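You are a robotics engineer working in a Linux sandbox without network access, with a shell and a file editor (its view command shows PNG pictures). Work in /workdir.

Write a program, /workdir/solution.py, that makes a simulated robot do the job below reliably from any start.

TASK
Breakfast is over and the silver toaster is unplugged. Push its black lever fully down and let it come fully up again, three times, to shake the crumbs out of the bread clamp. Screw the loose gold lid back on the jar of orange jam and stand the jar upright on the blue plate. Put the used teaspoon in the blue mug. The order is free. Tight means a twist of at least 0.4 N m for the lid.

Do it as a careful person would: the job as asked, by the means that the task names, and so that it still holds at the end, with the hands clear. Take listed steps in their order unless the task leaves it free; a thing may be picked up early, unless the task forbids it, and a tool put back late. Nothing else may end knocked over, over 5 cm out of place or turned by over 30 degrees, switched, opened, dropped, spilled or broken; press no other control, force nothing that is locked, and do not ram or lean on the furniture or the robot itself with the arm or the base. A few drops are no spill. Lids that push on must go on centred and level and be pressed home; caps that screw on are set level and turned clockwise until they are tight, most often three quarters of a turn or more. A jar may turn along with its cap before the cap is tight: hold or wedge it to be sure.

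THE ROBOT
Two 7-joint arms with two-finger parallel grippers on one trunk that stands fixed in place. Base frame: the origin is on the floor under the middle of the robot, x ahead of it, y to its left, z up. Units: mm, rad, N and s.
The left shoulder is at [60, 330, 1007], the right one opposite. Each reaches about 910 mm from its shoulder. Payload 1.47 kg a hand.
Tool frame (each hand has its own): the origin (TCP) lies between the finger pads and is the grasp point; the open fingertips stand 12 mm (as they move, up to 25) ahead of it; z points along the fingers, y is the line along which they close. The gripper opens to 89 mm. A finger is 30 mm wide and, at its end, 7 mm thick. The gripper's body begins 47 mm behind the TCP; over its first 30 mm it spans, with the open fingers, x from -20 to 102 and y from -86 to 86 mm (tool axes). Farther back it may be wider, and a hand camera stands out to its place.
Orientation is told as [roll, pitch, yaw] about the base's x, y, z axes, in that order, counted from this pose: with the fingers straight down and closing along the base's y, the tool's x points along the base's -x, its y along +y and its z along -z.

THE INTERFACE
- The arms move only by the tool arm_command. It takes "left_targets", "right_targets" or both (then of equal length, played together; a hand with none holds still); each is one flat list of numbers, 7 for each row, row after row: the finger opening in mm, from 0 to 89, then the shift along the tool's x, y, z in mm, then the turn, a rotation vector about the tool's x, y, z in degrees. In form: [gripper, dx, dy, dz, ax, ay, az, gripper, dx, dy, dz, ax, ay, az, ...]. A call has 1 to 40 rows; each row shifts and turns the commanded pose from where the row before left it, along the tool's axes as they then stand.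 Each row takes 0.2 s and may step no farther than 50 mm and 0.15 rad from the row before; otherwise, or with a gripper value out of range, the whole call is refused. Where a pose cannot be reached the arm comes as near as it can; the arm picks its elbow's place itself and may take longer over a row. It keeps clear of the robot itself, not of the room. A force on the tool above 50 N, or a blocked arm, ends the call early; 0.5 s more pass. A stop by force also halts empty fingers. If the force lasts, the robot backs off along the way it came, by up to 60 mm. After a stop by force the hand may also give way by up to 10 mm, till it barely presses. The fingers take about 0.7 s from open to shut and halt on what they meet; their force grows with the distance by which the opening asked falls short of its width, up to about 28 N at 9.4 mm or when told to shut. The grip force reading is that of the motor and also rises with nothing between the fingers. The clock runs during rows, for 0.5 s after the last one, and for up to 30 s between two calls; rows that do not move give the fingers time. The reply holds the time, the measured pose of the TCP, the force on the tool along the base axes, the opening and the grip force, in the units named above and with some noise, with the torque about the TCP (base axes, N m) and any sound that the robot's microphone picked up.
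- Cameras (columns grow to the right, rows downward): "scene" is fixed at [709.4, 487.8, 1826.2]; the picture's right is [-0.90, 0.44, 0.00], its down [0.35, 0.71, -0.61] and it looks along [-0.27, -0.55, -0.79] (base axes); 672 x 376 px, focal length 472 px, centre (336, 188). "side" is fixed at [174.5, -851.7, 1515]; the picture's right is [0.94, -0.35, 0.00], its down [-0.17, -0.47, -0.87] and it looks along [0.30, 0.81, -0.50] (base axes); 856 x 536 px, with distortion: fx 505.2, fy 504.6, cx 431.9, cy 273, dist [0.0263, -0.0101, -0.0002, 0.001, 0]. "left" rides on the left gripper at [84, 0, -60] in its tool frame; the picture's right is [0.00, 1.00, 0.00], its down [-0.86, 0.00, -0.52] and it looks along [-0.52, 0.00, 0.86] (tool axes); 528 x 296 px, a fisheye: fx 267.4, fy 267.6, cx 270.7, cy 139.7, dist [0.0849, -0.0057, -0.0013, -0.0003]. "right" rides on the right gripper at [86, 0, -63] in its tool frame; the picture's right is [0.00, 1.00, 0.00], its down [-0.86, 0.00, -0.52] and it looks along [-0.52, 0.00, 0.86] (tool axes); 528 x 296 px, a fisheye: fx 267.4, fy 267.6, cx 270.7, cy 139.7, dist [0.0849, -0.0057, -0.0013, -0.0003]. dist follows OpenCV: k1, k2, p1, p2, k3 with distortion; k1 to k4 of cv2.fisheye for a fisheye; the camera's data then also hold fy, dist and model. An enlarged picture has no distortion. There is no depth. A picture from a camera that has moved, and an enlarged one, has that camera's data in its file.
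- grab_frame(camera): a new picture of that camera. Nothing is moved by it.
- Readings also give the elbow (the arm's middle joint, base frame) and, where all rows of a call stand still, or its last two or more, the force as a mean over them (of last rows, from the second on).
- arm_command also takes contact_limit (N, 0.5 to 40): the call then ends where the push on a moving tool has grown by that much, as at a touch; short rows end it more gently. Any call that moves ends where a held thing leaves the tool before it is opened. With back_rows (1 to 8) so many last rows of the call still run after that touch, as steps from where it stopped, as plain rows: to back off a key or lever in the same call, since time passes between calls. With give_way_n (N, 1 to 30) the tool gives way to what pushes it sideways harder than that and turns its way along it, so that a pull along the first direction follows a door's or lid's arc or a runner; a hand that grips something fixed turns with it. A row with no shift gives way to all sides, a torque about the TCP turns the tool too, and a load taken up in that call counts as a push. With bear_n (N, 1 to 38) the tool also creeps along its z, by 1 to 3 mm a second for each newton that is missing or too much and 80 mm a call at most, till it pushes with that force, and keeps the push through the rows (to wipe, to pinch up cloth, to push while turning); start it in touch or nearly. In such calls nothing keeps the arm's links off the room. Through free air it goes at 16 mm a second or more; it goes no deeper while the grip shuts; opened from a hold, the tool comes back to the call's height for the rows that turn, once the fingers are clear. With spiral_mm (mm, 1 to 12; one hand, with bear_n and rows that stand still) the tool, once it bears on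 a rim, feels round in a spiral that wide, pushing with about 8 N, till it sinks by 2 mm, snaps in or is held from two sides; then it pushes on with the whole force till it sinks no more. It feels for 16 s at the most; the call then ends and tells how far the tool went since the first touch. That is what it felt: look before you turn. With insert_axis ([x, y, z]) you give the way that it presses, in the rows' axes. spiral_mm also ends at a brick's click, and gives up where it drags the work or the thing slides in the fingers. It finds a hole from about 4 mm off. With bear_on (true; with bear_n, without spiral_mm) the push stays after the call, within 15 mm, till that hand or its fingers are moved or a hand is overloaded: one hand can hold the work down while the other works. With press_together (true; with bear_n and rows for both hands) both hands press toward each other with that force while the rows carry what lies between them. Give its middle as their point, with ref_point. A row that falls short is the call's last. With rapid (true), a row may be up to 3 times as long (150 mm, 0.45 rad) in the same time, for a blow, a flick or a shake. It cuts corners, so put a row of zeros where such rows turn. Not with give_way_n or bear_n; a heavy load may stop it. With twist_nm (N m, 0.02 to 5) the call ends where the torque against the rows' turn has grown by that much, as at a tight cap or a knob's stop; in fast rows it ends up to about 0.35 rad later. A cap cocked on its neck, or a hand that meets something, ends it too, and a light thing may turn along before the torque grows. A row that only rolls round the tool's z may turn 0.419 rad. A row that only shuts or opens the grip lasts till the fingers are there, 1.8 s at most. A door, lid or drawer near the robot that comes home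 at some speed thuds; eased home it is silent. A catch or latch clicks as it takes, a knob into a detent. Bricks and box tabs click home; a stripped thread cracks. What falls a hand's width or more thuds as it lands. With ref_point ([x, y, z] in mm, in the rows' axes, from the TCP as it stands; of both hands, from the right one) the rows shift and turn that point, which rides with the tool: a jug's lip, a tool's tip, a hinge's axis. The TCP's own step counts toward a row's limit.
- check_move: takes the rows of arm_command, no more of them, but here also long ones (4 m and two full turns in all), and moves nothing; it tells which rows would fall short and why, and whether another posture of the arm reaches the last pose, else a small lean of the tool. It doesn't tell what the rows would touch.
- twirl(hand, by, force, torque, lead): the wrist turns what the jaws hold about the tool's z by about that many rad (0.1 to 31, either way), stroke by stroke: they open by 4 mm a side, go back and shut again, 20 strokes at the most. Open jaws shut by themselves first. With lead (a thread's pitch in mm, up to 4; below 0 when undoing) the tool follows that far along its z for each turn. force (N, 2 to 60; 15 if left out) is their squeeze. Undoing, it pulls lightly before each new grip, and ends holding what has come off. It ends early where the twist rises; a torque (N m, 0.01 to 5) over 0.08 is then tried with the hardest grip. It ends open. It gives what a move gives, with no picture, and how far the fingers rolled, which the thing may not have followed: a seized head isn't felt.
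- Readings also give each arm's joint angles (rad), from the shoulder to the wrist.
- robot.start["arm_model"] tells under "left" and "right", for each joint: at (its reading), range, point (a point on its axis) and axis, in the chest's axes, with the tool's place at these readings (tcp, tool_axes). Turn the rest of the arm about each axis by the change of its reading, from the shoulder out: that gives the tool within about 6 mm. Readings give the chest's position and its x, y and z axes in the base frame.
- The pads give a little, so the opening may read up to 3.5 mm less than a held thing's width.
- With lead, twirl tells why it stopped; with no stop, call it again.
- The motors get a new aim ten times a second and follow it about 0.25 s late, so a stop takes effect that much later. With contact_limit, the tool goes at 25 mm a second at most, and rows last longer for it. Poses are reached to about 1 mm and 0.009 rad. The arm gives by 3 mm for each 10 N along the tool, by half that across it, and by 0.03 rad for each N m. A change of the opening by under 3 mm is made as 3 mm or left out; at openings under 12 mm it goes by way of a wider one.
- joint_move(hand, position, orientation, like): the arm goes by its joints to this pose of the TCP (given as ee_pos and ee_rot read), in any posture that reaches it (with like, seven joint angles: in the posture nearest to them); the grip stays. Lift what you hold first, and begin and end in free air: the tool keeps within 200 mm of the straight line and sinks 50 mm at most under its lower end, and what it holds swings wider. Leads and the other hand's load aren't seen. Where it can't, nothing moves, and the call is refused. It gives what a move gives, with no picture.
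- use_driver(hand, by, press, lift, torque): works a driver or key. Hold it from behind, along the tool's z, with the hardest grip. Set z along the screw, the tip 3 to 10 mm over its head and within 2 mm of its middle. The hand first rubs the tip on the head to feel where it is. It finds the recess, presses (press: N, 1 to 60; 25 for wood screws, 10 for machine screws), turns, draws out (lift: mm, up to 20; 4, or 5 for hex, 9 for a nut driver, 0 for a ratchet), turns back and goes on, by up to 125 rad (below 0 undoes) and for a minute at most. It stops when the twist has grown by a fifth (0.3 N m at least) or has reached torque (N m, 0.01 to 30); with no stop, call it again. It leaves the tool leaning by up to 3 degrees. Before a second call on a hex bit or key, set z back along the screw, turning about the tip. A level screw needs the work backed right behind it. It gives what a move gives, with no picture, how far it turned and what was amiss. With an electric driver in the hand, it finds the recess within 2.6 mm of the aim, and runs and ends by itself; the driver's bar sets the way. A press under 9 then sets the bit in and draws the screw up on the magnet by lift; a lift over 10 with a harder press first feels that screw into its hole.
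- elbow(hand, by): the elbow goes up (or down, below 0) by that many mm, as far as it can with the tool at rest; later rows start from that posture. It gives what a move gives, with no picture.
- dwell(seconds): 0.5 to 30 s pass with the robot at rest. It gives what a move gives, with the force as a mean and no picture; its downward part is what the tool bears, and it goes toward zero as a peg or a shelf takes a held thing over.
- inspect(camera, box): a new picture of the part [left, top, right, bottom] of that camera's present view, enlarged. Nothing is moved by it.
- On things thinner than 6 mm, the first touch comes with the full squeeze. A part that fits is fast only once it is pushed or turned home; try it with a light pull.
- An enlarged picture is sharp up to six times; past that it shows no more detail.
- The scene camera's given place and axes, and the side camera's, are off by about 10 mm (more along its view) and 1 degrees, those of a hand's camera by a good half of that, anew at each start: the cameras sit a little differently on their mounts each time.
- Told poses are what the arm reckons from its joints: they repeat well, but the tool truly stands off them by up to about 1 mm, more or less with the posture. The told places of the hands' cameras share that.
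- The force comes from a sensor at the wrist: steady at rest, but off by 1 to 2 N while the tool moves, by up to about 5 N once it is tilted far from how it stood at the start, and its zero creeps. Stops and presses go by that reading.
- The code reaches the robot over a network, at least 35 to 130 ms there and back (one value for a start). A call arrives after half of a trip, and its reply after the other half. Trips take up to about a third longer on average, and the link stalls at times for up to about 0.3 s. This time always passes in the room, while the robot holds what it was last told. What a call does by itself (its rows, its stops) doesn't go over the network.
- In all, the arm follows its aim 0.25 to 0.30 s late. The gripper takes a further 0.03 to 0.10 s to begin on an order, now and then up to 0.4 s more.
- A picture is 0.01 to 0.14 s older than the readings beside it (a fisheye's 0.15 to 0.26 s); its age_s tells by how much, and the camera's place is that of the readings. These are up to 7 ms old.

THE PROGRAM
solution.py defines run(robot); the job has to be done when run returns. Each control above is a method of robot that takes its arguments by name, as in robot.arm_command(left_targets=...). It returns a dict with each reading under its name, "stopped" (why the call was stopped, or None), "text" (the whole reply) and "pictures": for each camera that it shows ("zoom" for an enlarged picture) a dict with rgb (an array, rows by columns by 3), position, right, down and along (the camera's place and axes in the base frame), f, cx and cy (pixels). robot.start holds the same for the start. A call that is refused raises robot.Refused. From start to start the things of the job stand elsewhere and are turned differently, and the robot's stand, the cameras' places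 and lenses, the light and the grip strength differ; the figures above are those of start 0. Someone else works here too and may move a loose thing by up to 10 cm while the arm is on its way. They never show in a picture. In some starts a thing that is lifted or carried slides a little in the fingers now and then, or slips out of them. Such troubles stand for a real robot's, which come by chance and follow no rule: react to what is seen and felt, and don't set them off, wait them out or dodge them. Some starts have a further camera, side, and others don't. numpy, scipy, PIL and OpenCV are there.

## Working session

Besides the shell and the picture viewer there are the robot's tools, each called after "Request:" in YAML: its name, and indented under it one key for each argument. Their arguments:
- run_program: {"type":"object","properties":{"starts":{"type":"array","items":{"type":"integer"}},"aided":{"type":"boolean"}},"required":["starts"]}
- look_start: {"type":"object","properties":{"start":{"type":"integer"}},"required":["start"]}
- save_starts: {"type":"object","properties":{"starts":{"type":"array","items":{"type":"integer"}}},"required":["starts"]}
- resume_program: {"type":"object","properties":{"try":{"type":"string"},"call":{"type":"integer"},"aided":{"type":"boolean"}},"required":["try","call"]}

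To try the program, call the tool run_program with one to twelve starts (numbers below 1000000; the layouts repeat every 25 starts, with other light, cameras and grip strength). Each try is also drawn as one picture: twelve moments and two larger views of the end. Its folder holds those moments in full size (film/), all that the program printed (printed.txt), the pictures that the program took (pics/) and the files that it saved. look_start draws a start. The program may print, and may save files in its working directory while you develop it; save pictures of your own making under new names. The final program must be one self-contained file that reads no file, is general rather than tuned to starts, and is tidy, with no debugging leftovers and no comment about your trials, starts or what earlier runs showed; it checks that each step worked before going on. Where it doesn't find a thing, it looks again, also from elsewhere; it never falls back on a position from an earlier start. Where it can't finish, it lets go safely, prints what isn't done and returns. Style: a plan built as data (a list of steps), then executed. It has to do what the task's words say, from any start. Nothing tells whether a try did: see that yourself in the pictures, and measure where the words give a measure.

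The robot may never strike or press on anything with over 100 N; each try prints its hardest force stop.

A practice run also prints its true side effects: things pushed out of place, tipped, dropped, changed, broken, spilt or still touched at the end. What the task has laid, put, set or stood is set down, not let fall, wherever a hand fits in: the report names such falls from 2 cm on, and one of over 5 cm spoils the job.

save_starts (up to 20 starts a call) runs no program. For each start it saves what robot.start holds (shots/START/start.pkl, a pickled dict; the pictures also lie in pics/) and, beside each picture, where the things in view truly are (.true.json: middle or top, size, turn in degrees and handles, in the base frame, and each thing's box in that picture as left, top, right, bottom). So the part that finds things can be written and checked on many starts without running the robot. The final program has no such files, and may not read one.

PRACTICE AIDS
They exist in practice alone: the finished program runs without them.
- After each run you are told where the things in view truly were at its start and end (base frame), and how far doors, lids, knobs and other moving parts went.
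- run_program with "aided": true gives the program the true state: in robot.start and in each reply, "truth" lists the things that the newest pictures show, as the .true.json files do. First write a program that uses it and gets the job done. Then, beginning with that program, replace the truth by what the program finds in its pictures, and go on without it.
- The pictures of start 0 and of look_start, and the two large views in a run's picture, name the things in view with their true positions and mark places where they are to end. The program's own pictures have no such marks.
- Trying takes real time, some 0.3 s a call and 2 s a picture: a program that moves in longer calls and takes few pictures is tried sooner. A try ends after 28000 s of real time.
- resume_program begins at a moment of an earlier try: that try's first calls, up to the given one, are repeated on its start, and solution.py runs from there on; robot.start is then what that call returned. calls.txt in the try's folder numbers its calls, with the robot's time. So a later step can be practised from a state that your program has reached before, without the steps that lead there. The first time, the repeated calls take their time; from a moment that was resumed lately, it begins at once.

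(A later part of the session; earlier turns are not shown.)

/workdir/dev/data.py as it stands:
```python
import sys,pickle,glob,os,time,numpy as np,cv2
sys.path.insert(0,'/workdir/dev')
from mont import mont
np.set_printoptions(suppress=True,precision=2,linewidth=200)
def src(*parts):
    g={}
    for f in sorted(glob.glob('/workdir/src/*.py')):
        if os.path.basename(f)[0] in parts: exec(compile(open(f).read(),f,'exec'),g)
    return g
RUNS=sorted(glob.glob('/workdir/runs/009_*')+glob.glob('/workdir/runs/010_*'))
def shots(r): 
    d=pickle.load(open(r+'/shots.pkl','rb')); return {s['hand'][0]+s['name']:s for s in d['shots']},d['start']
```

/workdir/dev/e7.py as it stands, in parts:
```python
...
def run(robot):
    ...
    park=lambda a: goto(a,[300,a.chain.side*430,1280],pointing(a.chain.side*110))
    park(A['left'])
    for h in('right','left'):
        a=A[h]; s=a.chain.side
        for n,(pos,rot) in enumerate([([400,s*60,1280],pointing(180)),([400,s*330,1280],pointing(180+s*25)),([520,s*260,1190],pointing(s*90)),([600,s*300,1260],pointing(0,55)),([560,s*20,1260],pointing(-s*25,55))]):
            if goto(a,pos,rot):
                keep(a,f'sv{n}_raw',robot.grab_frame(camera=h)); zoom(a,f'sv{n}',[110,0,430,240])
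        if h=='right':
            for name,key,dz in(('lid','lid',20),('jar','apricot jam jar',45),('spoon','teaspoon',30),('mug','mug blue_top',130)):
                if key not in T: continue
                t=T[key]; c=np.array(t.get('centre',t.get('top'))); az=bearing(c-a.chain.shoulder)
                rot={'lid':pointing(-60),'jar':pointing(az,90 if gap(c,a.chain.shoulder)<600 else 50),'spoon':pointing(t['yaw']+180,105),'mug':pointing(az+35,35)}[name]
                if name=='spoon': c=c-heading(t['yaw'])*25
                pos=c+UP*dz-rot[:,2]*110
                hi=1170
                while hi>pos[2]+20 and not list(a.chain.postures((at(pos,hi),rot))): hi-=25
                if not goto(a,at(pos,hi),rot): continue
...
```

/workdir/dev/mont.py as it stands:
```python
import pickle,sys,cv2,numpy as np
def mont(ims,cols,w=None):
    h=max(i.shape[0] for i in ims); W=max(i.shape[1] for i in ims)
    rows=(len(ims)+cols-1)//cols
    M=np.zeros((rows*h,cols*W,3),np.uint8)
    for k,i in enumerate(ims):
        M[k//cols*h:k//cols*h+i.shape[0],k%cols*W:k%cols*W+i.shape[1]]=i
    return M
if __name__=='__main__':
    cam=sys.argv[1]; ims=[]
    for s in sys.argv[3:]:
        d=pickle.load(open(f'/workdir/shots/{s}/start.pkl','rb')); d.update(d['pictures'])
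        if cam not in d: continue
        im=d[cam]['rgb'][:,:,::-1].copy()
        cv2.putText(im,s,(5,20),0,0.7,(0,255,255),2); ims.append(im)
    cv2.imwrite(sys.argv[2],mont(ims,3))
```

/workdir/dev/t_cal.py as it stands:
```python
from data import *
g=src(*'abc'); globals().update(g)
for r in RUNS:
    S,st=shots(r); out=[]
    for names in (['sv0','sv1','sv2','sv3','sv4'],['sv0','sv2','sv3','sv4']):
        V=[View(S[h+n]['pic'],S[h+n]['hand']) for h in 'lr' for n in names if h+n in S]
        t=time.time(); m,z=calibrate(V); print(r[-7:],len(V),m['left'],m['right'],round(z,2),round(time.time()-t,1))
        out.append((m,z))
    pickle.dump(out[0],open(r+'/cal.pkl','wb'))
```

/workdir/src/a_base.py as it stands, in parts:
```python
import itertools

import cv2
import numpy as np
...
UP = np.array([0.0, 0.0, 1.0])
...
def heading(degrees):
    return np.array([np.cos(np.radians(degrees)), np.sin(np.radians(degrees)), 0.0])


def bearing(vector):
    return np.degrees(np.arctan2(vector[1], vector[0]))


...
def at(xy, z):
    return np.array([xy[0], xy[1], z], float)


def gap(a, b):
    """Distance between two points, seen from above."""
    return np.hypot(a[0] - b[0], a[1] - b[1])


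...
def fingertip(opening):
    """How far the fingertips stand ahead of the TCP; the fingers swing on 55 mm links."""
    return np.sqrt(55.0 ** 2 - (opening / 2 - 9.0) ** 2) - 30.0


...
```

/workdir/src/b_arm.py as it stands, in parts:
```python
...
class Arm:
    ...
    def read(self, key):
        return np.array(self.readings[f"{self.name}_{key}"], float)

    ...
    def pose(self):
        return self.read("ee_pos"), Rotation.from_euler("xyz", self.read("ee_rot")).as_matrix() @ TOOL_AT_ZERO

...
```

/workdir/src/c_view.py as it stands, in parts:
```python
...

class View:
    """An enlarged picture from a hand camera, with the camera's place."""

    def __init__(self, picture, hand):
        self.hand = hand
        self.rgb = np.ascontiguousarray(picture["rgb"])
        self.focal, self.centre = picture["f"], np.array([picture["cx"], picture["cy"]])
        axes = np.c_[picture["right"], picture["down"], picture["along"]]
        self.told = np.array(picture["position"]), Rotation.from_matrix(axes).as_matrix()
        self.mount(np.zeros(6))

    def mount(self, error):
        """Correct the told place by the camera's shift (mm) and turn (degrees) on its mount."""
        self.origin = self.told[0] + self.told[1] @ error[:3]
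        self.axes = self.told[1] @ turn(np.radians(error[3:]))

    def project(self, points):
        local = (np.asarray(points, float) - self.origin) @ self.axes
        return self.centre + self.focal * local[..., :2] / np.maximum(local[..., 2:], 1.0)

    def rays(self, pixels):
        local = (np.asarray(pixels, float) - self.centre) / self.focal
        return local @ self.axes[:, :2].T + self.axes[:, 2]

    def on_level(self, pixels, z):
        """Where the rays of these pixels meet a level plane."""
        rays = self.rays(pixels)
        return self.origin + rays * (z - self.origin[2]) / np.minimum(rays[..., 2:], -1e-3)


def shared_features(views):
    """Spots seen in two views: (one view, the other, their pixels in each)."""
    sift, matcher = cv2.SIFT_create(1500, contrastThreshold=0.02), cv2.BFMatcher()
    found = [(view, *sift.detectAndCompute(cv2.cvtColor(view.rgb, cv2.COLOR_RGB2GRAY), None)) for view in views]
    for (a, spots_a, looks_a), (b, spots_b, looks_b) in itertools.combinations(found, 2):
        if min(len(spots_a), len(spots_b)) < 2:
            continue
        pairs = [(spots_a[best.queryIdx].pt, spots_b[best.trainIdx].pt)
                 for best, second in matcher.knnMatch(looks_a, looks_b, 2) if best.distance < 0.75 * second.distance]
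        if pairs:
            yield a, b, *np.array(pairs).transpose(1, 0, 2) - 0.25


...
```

View /workdir/dev/m.png

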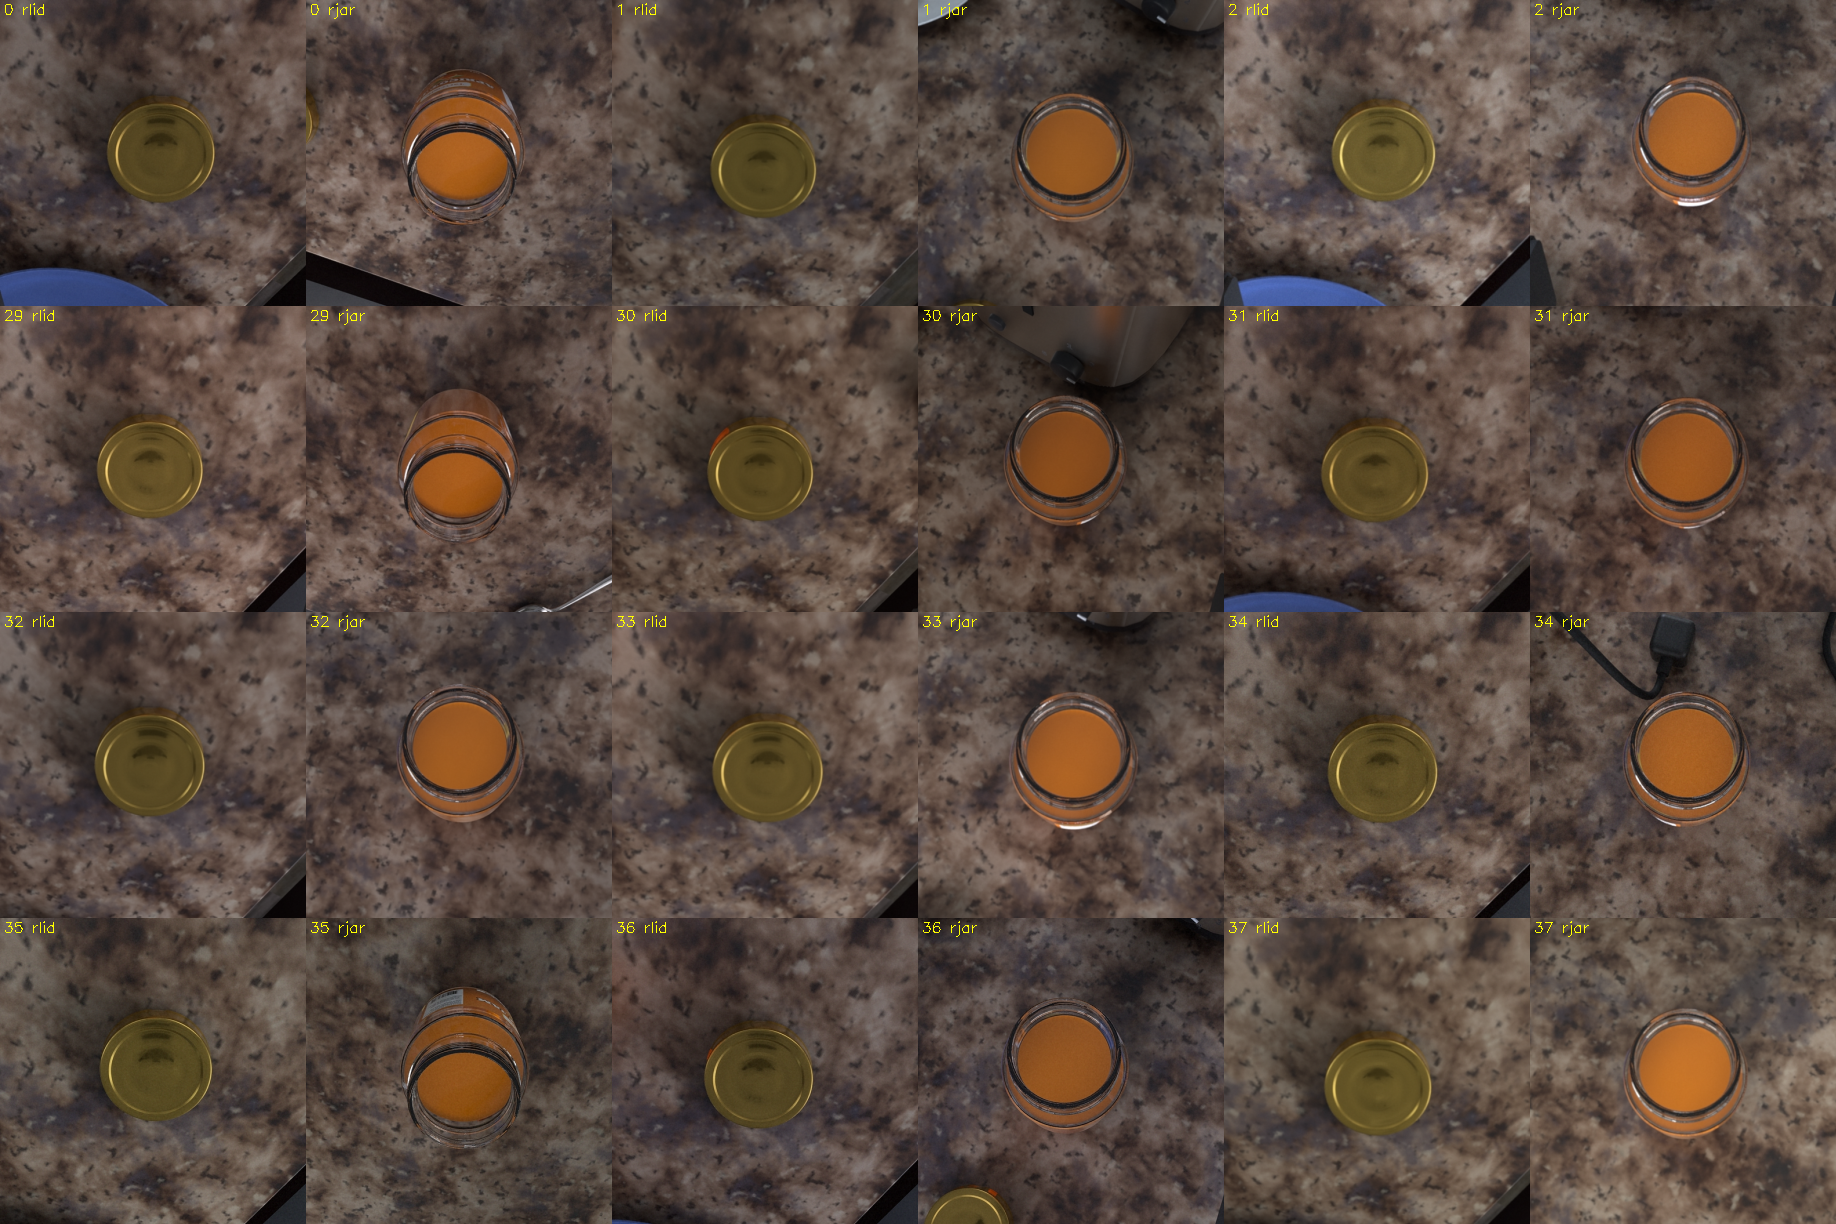

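```bash
cd /workdir; cat >> dev/data.py <<'E'
def views(g,r,fix=False):
    S,st=shots(r); m,z=pickle.load(open(r+'/cal.pkl','rb')); V={}
    for k,s in S.items():
        if k.endswith('_raw'): continue
        v=g['View'](s['pic'],s['hand']); v.mount(m[s['hand']]); v.shot=s; v.name=k; V[k]=v
        if hasattr(v,'hide_fingers'): v.hide_fingers(s['pose'],s['width'])
    T=list(S.values())[-1]['truth']
    return V,z,T
def ctr(t): return np.array(t.get('centre',t.get('top')))
E
cat > dev/t_prof.py <<'E'
from data import *
g=src(*'abc'); globals().update(g)
# average colour / cue on (r,z) grid, around the true axis, for side-ish views
ims=[]
for key,R,Z in(('apricot jam jar',50,120),('mug blue_top',55,115),('lid',45,30),('side plate_top',115,35)):
  acc=0;n=0
  rr,zz=np.meshgrid(np.arange(-R,R,0.5),np.arange(Z,-10,-0.5))
  for r in RUNS:
    V,z,T=views(g,r); c=ctr(T[key])
    for k,v in V.items():
        d=c-v.origin; el=np.degrees(np.arctan2(-d[2],np.hypot(*d[:2])))
        if el>62: continue
        side=heading(bearing(d)+90); P=at(c,z)+rr[...,None]*side+zz[...,None]*UP
        uv=v.project(P).astype('f4')
        if uv.min()<0 or uv.max()>527 or uv[...,1].max()>440: continue
        acc=acc+cv2.remap(v.rgb,uv[...,0],uv[...,1],cv2.INTER_LINEAR).astype(float);n+=1
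  print(key,n); im=cv2.resize((acc/n*1.4).clip(0,255).astype('u1')[:,:,::-1],None,fx=2,fy=2)
  for x in range(-100,101,10): cv2.line(im,(int((x+R)*4),0),(int((x+R)*4),6),(0,255,0))
  for z in range(0,Z,10): cv2.line(im,(0,int((Z-z)*4)),(8,int((Z-z)*4)),(0,255,0)); cv2.putText(im,str(z),(10,int((Z-z)*4)),0,.35,(0,255,255))
  ims.append(im)
a=mont(ims[:3],3); b=ims[3]; cv2.imwrite('dev/m.png',np.vstack([a,np.pad(b,((0,0),(0,a.shape[1]-b.shape[1]),(0,0)))]))
# rim ring: darkness on (r,z)
rs=np.arange(20,38,1.);zs=np.arange(90,108,2.);A=0;t=np.radians(np.arange(0,360,5))
for r in RUNS:
    V,z,T=views(g,r); c=ctr(T['apricot jam jar']); v=V['rjar']
    P=at(c,915)+np.stack(np.broadcast_arrays(rs[None,:,None]*np.cos(t),rs[None,:,None]*np.sin(t),zs[:,None,None]),-1)
    uv=v.project(P); A=A+ndimage.map_coordinates(v.rgb[...,0].astype(float),[uv[...,1],uv[...,0]],order=1).mean(-1)
print(rs); print(np.c_[zs,A/len(RUNS)].astype(int))
E
python dev/t_prof.py
```

```text
apricot jam jar 26
mug blue_top 15
lid 25
side plate_top 5
[20. 21. 22. 23. 24. 25. 26. 27. 28. 29. 30. 31. 32. 33. 34. 35. 36. 37.]
[[ 90 145 142 136 119  98  85  84  78  83  90 101 104  98  93  87  86  88  85]
 [ 92 145 142 133 115  99  90  76  72  82  92 102 101  97  92  88  86  87  86]
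 [ 94 145 141 127 115 107  87  69  70  83  93 100  99  95  93  88  86  87  86]
 [ 96 144 135 124 118 110  81  67  70  82  93  96  97  96  92  88  86  87  86]
 [ 98 139 130 124 123 106  80  66  69  82  90  95  96  95  92  89  86  87  86]
 [100 133 126 127 121 104  83  67  66  80  89  93  95  95  92  88  86  86  86]
 [102 129 127 127 116 104  88  66  64  78  88  91  94  94  92  88  86  86  87]
 [104 128 128 122 113 107  90  68  63  76  87  90  93  94  91  88  85  86  87]
 [106 129 125 117 112 110  90  66  64  75  86  89  91  93  91  88  86  85  87]]
```

View /workdir/dev/m.png

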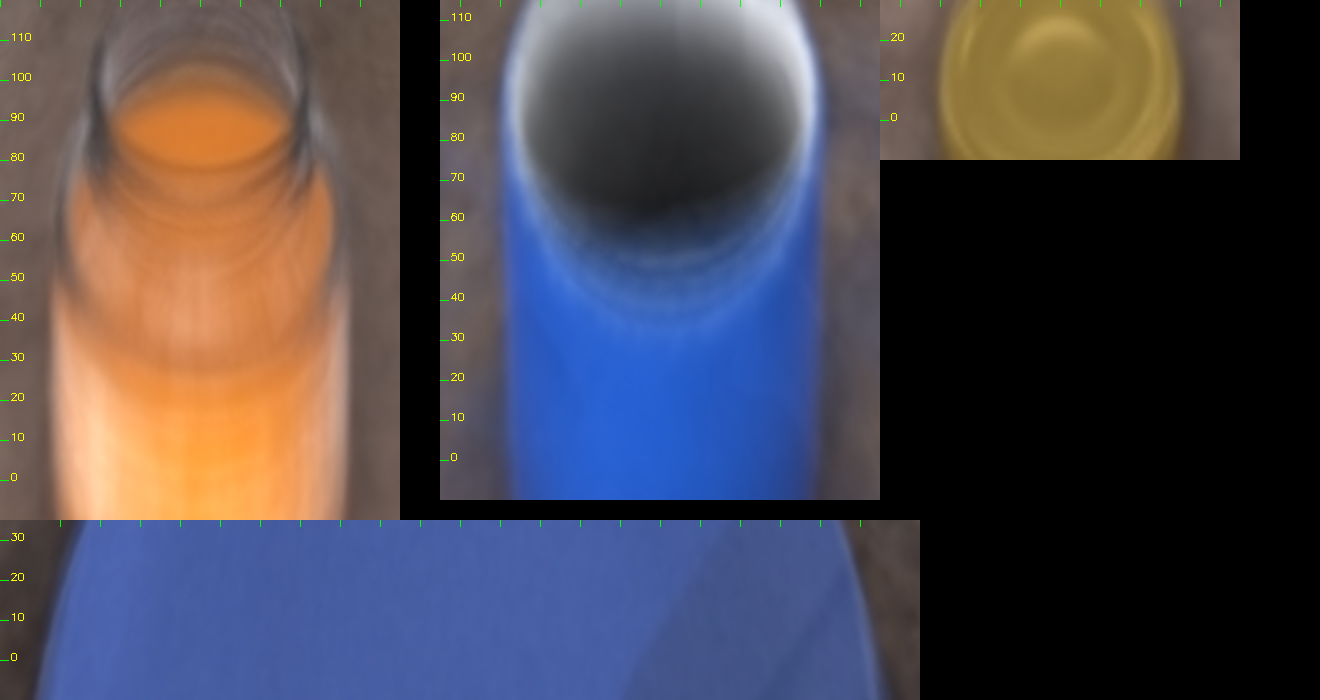

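```bash
cd /workdir; python - <<'E'
s=open('src/c_view.py').read()
old=s[s.index("    def __init__(self, picture, hand):"):s.index("    def mount(self, error):")]
new='''    def __init__(self, picture, arm):
        self.hand = arm.name
        self.rgb = np.ascontiguousarray(picture["rgb"])
        self.focal, self.centre = picture["f"], np.array([picture["cx"], picture["cy"]])
        axes = np.c_[picture["right"], picture["down"], picture["along"]]
        self.told = np.array(picture["position"]), Rotation.from_matrix(axes).as_matrix()
        self.mount(np.zeros(6))
        self.clear = self.beside_fingers(arm.pose, arm.width)
        self.colours = self.sort_colours()

    def beside_fingers(self, pose, opening):
        """1 where the picture shows the room, 0 where the hand's own fingers may hide it."""
        clear = np.ones(self.rgb.shape[:2], np.uint8)
        inner, tip = opening / 2 - 7, fingertip(opening) + 5
        for side in (-1, 1):
            corners = np.array([[x, side * (inner + y), z] for x in (-22, 22)
                                for y, z in ((0, tip), (22, tip), (0, -45), (55, -45))])
            cv2.fillConvexPoly(clear, cv2.convexHull(self.project(pose[0] + corners @ pose[1].T).astype(np.int32)), 0)
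        return clear

    def sort_colours(self):
        """How surely each pixel is gold, orange or blue, from 0 to 1."""
        red, green, blue = np.log(cv2.GaussianBlur(self.rgb.astype(np.float32), (0, 0), 0.8) + 8).transpose(2, 0, 1)
        return {"gold": ramp(green - blue, 0.33, 0.6) * ramp(red - green, 0.45, 0.3),
                "orange": ramp(red - blue, 0.6, 0.95) * ramp(red - green, 0.28, 0.4) * ramp(green - blue, 0.2, 0.35),
                "blue": ramp(blue - red, 0.15, 0.5)}

'''
s=s.replace(old,new)
s=s.replace('''class View:''','''def ramp(values, low, high):
    return np.clip((values - low) / (high - low), 0, 1)


class View:''')
s=s.replace('''    found = [(view, *sift.detectAndCompute(cv2.cvtColor(view.rgb, cv2.COLOR_RGB2GRAY), None)) for view in views]''','''    found = [(view, *sift.detectAndCompute(cv2.cvtColor(view.rgb, cv2.COLOR_RGB2GRAY), view.clear))
             for view in views]''')
open('src/c_view.py','w').write(s)
s=open('dev/data.py').read()
s=s.replace("v=g['View'](s['pic'],s['hand']);","v=mk(g,s);").replace("        if hasattr(v,'hide_fingers'): v.hide_fingers(s['pose'],s['width'])\n","")
s+='''
from types import SimpleNamespace as NS
def mk(g,s): return g['View'](s['pic'],NS(name=s['hand'],pose=s['pose'],width=s['width']))
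'''
open('dev/data.py','w').write(s)
s=open('dev/t_cal.py').read().replace("View(S[h+n]['pic'],S[h+n]['hand'])","mk(g,S[h+n])"); open('dev/t_cal.py','w').write(s)
E
cat > src/d_round.py <<'E'

# ---------------------------------------------------------------- finding round things

@dataclass(frozen=True)
class Round:
    """A round thing: its colour, and its coloured part as rings of (radius, height)."""
    colour: str
    rings: tuple
    height: float
    mouth: float = 0.0

    @property
    def radius(self):
        return max(radius for radius, _ in self.rings)


ROUND = {
    "lid": Round("gold", ((30.5, 1), (30.5, 13)), 14),
    "jar": Round("orange", ((32, 4), (35.5, 15), (35.5, 55), (31, 72)), 103),
    "mug": Round("blue", ((36, 2), (39, 15), (39, 94)), 95, mouth=37),
    "plate": Round("blue", ((65, 0), (99, 19)), 20),
}
CIRCLE = np.array([heading(angle) for angle in range(0, 360, 9)])


def climb(score, start, steps):
    """The nearest peak of a score, sought with ever smaller steps."""
    best = np.array(start, float)
    top = score(best)
    for step in steps:
        for _ in range(12):
            tries = [best + sign * shift for shift in np.eye(len(best)) * step for sign in (1, -1)]
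            scores = [score(trial) for trial in tries]
            if max(scores) <= top:
                break
            best, top = tries[int(np.argmax(scores))], max(scores)
    return best, top


def outline_fit(view, shape, foot):
    """How well the colour fills the thing's outline and ends there, and how much of it is in view."""
    def hull(rings, spare=0.0):
        points = np.concatenate([foot + (radius + spare) * CIRCLE + z * UP for radius, z in rings])
        return cv2.convexHull(view.project(points).astype(np.float32))[:, 0]

    outer, inner = hull(shape.rings, 7.0), hull(shape.rings)
    left, top = np.maximum(outer.min(0), 0).astype(int)
    right, bottom = np.minimum(outer.max(0) + 1, view.clear.shape[::-1]).astype(int)
    if right <= left or bottom <= top or np.abs(outer).max() > 3000:
        return 0.0, 0.0
    zones = np.zeros((bottom - top, right - left), np.uint8)
    for zone, corners in ((1, outer), (2, inner), (1, hull([(shape.mouth, shape.height)]) if shape.mouth else [])):
        if len(corners):
            cv2.fillConvexPoly(zones, np.round(16 * (corners - [left, top])).astype(np.int32), zone, shift=4)
    zones *= view.clear[top:bottom, left:right]
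    counts = np.bincount(zones.ravel(), minlength=3)
    sums = np.bincount(zones.ravel(), view.colours[shape.colour][top:bottom, left:right].ravel(), 3)
    _, spill, fill = sums / np.maximum(counts, 1)
    return fill - spill, min(1.0, counts[1:].sum() / cv2.contourArea(outer)) ** 2


def round_fit(views, shape, foot):
    fits, weights = np.array([outline_fit(view, shape, foot) for view in views]).T
    return fits @ weights / (weights.sum() + 0.05)


def find_round(views, shape, level):
    """The foot of a round thing that stands at this level; None if the views don't show it."""
    guesses = []
    for view in views:
        blobs = ((view.colours[shape.colour] > 0.5) * view.clear).astype(np.uint8)
        _, _, stats, centres = cv2.connectedComponentsWithStats(cv2.morphologyEx(blobs, cv2.MORPH_OPEN, np.ones((3, 3))))
        for area, centre in zip(stats[1:, cv2.CC_STAT_AREA], centres[1:]):
            spot = view.on_level(centre, level + shape.rings[-1][1] / 2)
            size = np.sqrt(area) * np.linalg.norm(spot - view.origin) / view.focal
            if size > 0.7 * shape.radius and all(gap(spot, other) > 15 for other in guesses):
                guesses.append(spot)

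    def score(xy):
        return round_fit(views, shape, at(xy, level))

    peaks = [climb(score, guess[:2], (16, 6)) for guess in guesses]
    if not peaks:
        return None
    xy, fit = climb(score, max(peaks, key=lambda peak: peak[1])[0], (3, 1.5, 0.7, 0.3))
    return at(xy, level) if fit > 0.4 else None


def centre_on_rim(view, foot):
    """The open jar's foot, sharpened by the dark ring that its glass rim shows from above."""
    shade = cv2.GaussianBlur(view.rgb[..., 0].astype(np.float32), (0, 0), 1.0)

    def score(xy):
        rings = at(xy, foot[2] + 102) + np.array([24.2, 26.7, 29.2])[:, None, None] * CIRCLE
        inside, rim, outside = np.log(8 + view.sample(shade, rings))
        return np.mean(inside + outside - 2 * rim)

    starts = [foot[:2] + shift for shift in itertools.product(np.arange(-4, 4.1, 1), repeat=2)]
    return at(climb(score, max(starts, key=score), (0.5, 0.2))[0], foot[2])
E
python - <<'E'
s=open('/workdir/src/a_base.py').read().replace("import itertools\n","import itertools\nfrom dataclasses import dataclass\n"); open('/workdir/src/a_base.py','w').write(s)
s=open('/workdir/src/c_view.py').read().replace('''    def rays(self, pixels):''','''    def sample(self, image, points):
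        """An image's values where a grid of points shows; 0 outside it."""
        return cv2.remap(image, self.project(points).astype(np.float32), None, cv2.INTER_LINEAR)

    def rays(self, pixels):''');open('/workdir/src/c_view.py','w').write(s)
s=open('/workdir/dev/data.py').read().replace("    g={}\n","    g={'__name__':'__main__'}\n");open('/workdir/dev/data.py','w').write(s)
E
cat > dev/t_round.py <<'E'
from data import *
g=src(*'abcd'); globals().update(g)
K=dict(lid='lid',jar='apricot jam jar',mug='mug blue_top',plate='side plate_top')
ims=[]
for r in RUNS:
    V,z,T=views(g,r); sv=[v for k,v in V.items() if k[1:] in('sv0','sv2','sv3','sv4')]; line=r[-7:]+f' {z-915:4.1f}'; t=time.time()
    for n,sh in ROUND.items():
        c=ctr(T[K[n]]); p=find_round(sv,sh,z); line+=f' | {n} '+('None' if p is None else f'{(p-c)[:2].round(1)} {round_fit(sv,sh,p):.2f}')
        if 'r'+n in V:
            v=V['r'+n]; c=ctr(v.shot['truth'][K[n]]); p=find_round([v],sh,z); line+=' c'+('None' if p is None else f'{(p-c)[:2].round(1)} {round_fit([v],sh,p):.2f}')
            if n=='jar': line+=f' rim{(centre_on_rim(v,p)-c)[:2].round(1)}'
    print(line,round(time.time()-t,1))
    for k in('lsv0',):
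        v=V[k]; im=v.rgb*(0.4+0.3*v.clear[...,None]); 
        for i,cn in enumerate(('orange','gold','blue')): im[...,i]+=130*v.colours[cn]
        ims.append(cv2.resize(im.clip(0,255).astype('u1')[:,:,::-1],None,fx=.6,fy=.6))
cv2.imwrite('dev/m.png',mont(ims,5))
E
python dev/t_round.py
```

```text
_start3  2.7 | lid [-0.6  0.1] 0.85 c[-1.2  0.4] 0.86 | jar [-2.  -2.8] 0.68 c[-1.7 -2.5] 0.66 rim[ 0.  -0.5] | mug [-1.3  0.6] 0.84 c[-54.2  29.1] 0.48 | plate [-0.6 -1.2] 0.90 0.9
_start0  1.1 | lid [-0.9  0.1] 0.82 c[-1.9  0.9] 0.85 | jar [-5.1  0.9] 0.61 c[-0.2  0.7] 0.61 rim[-2.4 -0. ] | mug [-2.3  1.2] 0.86 c[-2.6  0.4] 0.77 | plate [-0.3  0.7] 0.85 0.9
_start1 -0.1 | lid [-0.2 -0.3] 0.83 c[1.1 0.2] 0.87 | jar [-3.   0.4] 0.54 c[-1.2 -2.7] 0.63 rim[ 1.  -0.7] | mug [ 0.5 -0.5] 0.74 c[-0.6 -1. ] 0.76 | plate [-0.9 -2.7] 0.66 0.6
_start2  0.7 | lid [ 0.9 -0.4] 0.80 c[0.5 0.3] 0.84 | jar [-3.1 -0.6] 0.59 c[-1.7 -0.4] 0.61 rim[ 0.8 -0.1] | mug None c[-0.5 -0.6] 0.79 | plate [ 1.5 -1.1] 0.82 0.9
start29  0.9 | lid [0.4 1.1] 0.83 c[0.2 0.1] 0.86 | jar [-2.6  1.5] 0.58 c[ 1.1 -1.2] 0.60 rim[ 0.3 -1. ] | mug [-0.1  0.2] 0.83 c[ 2.1 -5.6] 0.63 | plate [ 0.9 -2.1] 0.88 0.8
start30  0.8 | lid [ 1.2 -0.1] 0.84 c[-0.7  0.5] 0.85 | jar [-2.2 -0.3] 0.66 c[-3.3 -1.1] 0.64 rim[-0.8  0.4] | mug [-1.3  0.7] 0.74 c[-1.8 -0.6] 0.74 | plate [ 2.6 -1.1] 0.72 0.6
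start31 -1.5 | lid [ 1.4 -0.3] 0.84 c[1.5 0.4] 0.87 | jar [-1.6  0.6] 0.61 c[ 0.2 -0.9] 0.66 rim[ 1.9 -0.2] | mug [ 1.7 -2.1] 0.55 c[ 1.2 -1.6] 0.70 | plate [ 1.1 -0.5] 0.82 1.0
start32 -1.0 | lid [ 1.9 -0.2] 0.81 c[1.6 0.5] 0.86 | jar [-1.8 -0.4] 0.64 c[ 0.4 -0.3] 0.65 rim[1.6 0. ] | mug [ 1.3 -0.4] 0.63 c[ 0.7 -0.5] 0.76 | plate [ 0.3 -0.4] 0.82 1.0
start33 -0.5 | lid [0.8 0.7] 0.84 c[0.5 0.2] 0.87 | jar [-3.   0.4] 0.57 c[-1.3 -0. ] 0.64 rim[1.2 0.3] | mug [-0.1  0.6] 0.77 c[-0.6  0.2] 0.73 | plate [0.6 0.1] 0.81 1.1
start34  2.6 | lid [ 0.7 -0.5] 0.84 c[-0.3  0.8] 0.85 | jar [-3.4  0.1] 0.59 c[-2.9 -0.3] 0.63 rim[ 0.6 -0.1] | mug [-0.2  0.8] 0.75 c[-0.6 -0.8] 0.74 | plate [ 2.2 -2.8] 0.91 0.7
start35 -2.3 | lid [ 0.6 -0.5] 0.86 c[ 1.  -0.9] 0.88 | jar [-1.9  0.1] 0.64 c[ 1.8 -0.9] 0.61 rim[-0.  -1.7] | mug [ 1.1 -0.8] 0.68 c[ 0.8 -0.4] 0.75 | plate [0.6 0.2] 0.80 0.9
start36  0.7 | lid [0.8 1.4] 0.76 c[-0.2  1.1] 0.83 | jar [-2.5 -1.6] 0.57 c[-1.9 -0.6] 0.63 rim[0.1 0.4] | mug [-0.3  0.3] 0.86 c[-1.2 -0.1] 0.77 | plate [2.1 0.7] 0.82 1.1
start37  1.0 | lid [-0.4 -0.5] 0.87 c[0.4 0.5] 0.87 | jar [-3.6 -0.6] 0.66 c[-1.7 -1.2] 0.66 rim[ 0.8 -0.2] | mug [ 0.4 -0.7] 0.64 c[ 0.7 -4.1] 0.63 | plate [-0.1 -1.2] 0.87 0.9
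```

View /workdir/dev/m.png

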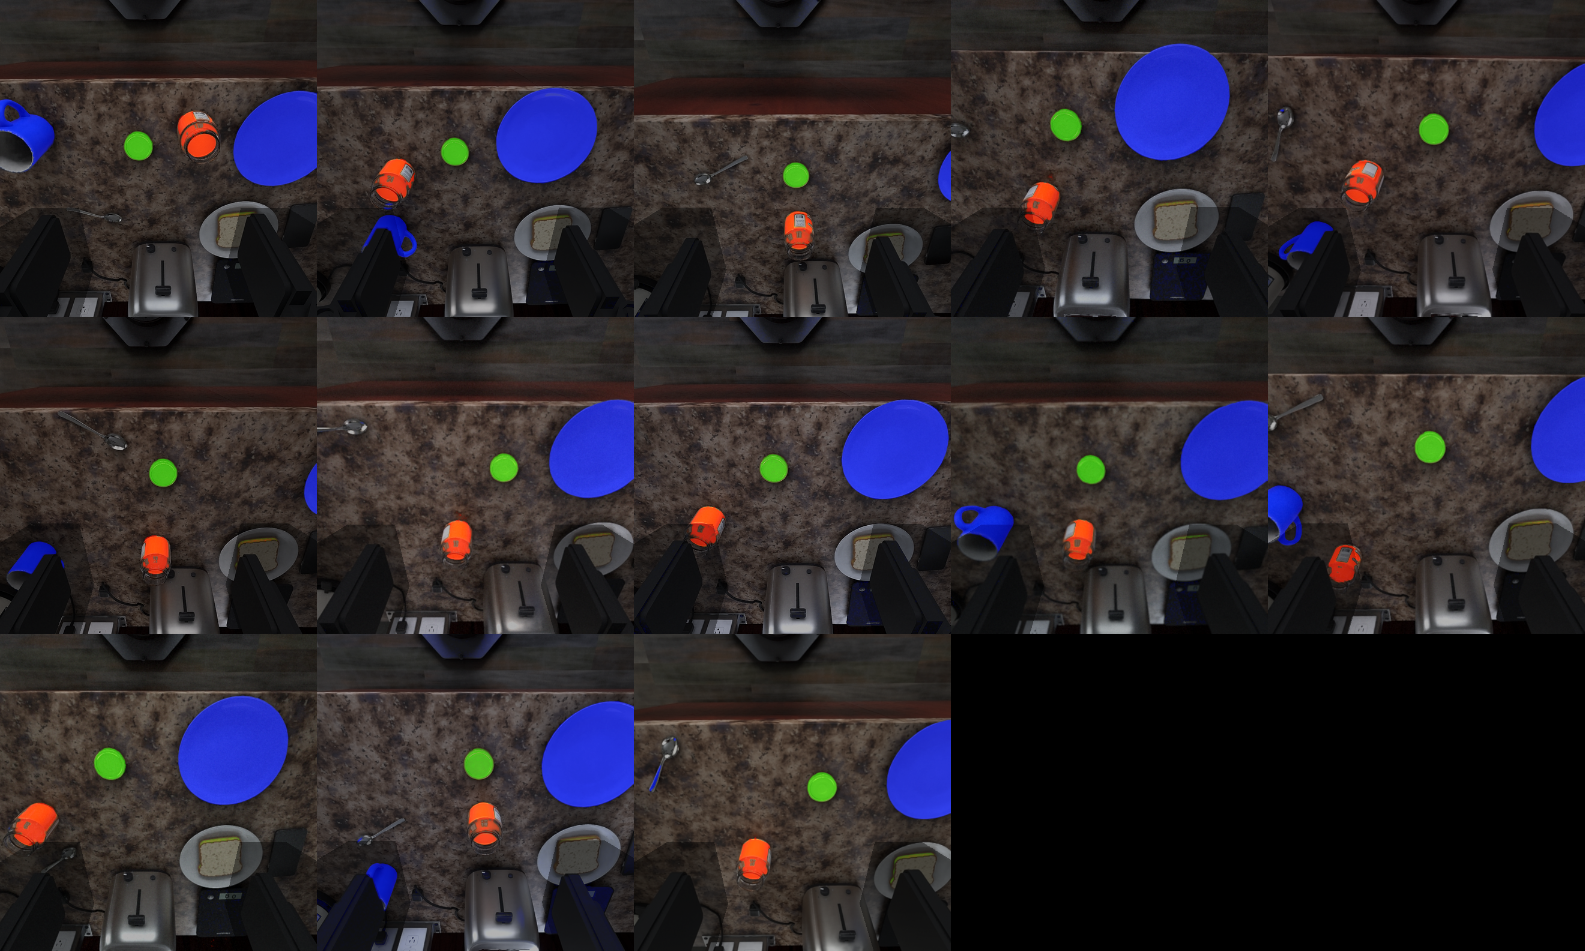

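```bash
cd /workdir; sed -i 's/inner, tip = opening \/ 2 - 7, fingertip(opening) + 5/inner, tip = opening \/ 2 - 3, fingertip(opening) + 2/; s/for x in (-22, 22)/for x in (-17, 17)/; s/((0, tip), (22, tip), (0, -45), (55, -45))/((0, tip), (15, tip), (0, -45), (45, -45))/' src/c_view.py
cat > dev/t_sp0.py <<'E'
from data import *
g=src(*'abcd'); globals().update(g)
ims=[]
for r in RUNS:
    V,z,T=views(g,r); row=[]
    for k,v in V.items():
        t=(v.shot['truth'] if k=='rspoon' else V['rsv4'].shot['truth']).get('teaspoon',T['teaspoon']); c=ctr(t)
        a,b=np.meshgrid(np.arange(-90,90,.66),np.arange(-27,27,.66))
        P=at(c,z+7)+a[...,None]*heading(t['yaw'])+b[...,None]*heading(t['yaw']-90)
        if v.sample(v.clear,P).mean()>0.9 and (k[1:3]=='sv' or k=='rspoon'):
            im=(v.sample(v.rgb,P)*1.3).clip(0,255).astype('u1')[:,:,::-1].copy(); cv2.putText(im,r.split('start')[-1]+k,(2,10),0,.35,(0,255,255)); row.insert(0 if k=='rspoon' else len(row),im)
    ims+=(row+[row[0]*0]*7)[:6]
cv2.imwrite('dev/m.png',mont(ims,6))
E
python dev/t_sp0.py
```

```text
(no output)
```

View /workdir/dev/m.png

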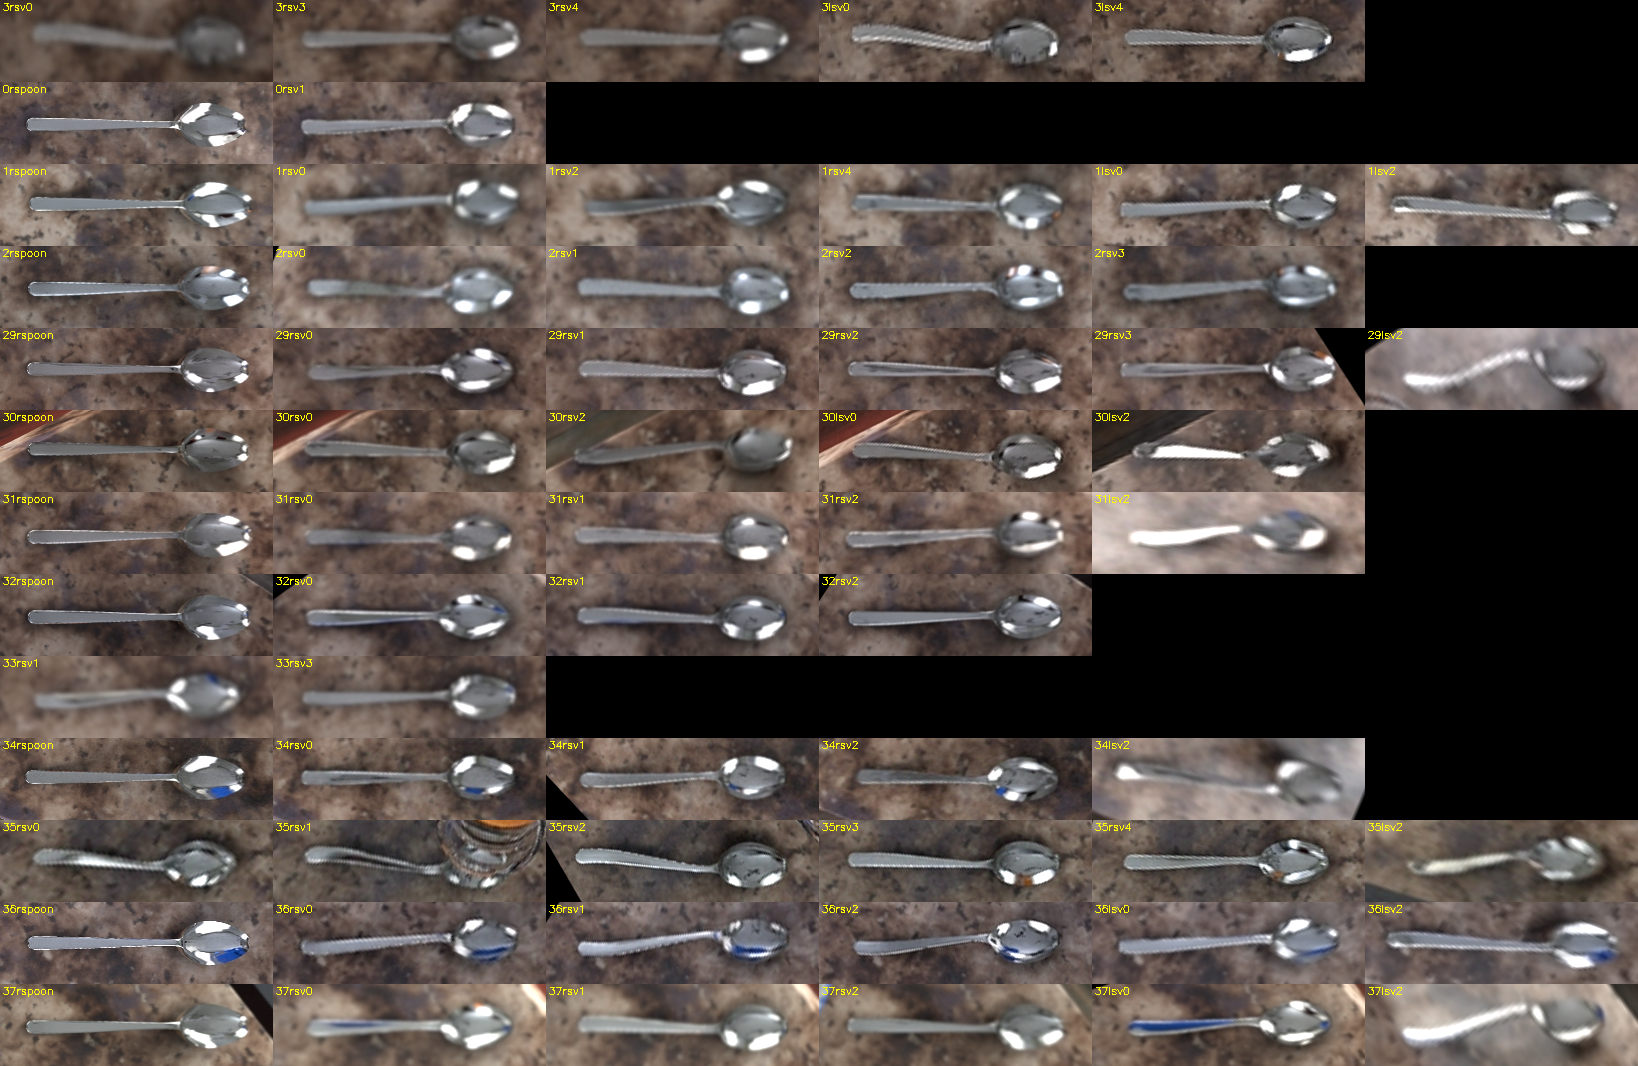

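```bash
cd /workdir; cat > dev/t_sp1.py <<'E'
from data import *
g=src(*'abcd'); globals().update(g)
I=[];O=[]
for r in RUNS:
    V,z,T=views(g,r)
    for k,v in V.items():
        t=(v.shot['truth'] if k=='rspoon' else V['rsv4'].shot['truth']).get('teaspoon',T['teaspoon']); c=ctr(t)
        d=c-v.origin
        if -d[2]<1.5*np.hypot(*d[:2]) or not (k[1:3]=='sv' or k=='rspoon'): continue
        L=np.log(cv2.GaussianBlur(v.rgb.astype('f4'),(0,0),.8)+8); L-=np.median(L[v.clear>0],0)
        def pts(a,b,h): 
            a,b=np.meshgrid(a,b); return at(c,z)+np.interp(a,[-70,-30,10,25,50],[2,5,11,12,9])[...,None]*UP+a[...,None]*heading(t['yaw'])+b[...,None]*heading(t['yaw']-90)
        if v.sample(v.clear,pts(np.arange(-70,70),np.array([-9,9]),0)).mean()<.99: continue
        I.append(v.sample(L,pts(np.arange(-62,15,2.),np.array([-1,0,1.]),0)).reshape(-1,3)); I.append(v.sample(L,pts(np.arange(38,60,3.),np.arange(-8,9,4.),0)).reshape(-1,3))
        O.append(v.sample(L,pts(np.arange(-62,15,2.),np.array([-20,-12,-8,8,12,20.]),0)).reshape(-1,3))
I=np.vstack(I);O=np.vstack(O); print(np.median(I,0),np.median(O,0))
X=np.vstack([I,O]);y=np.r_[np.ones(len(I)),np.zeros(len(O))]
def nll(w):
    s=X@w[:3]+w[3]; return np.mean(np.logaddexp(0,s)-y*s)
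w=optimize.minimize(nll,np.zeros(4)).x; print(w,((X@w[:3]+w[3]>0)==y).mean())
print(np.percentile(I@w[:3],[2,10,50,90]),np.percentile(O@w[:3],[10,50,90,98]))
E
python dev/t_sp1.py
```

```text
[0.22 0.35 0.45] [-0.06 -0.09 -0.09]
[-81.96  83.94   1.1   -5.68] 0.9847968172776357
[ 4.81  9.58 12.74 14.72] [-5.51 -1.7   2.57  4.68]
```

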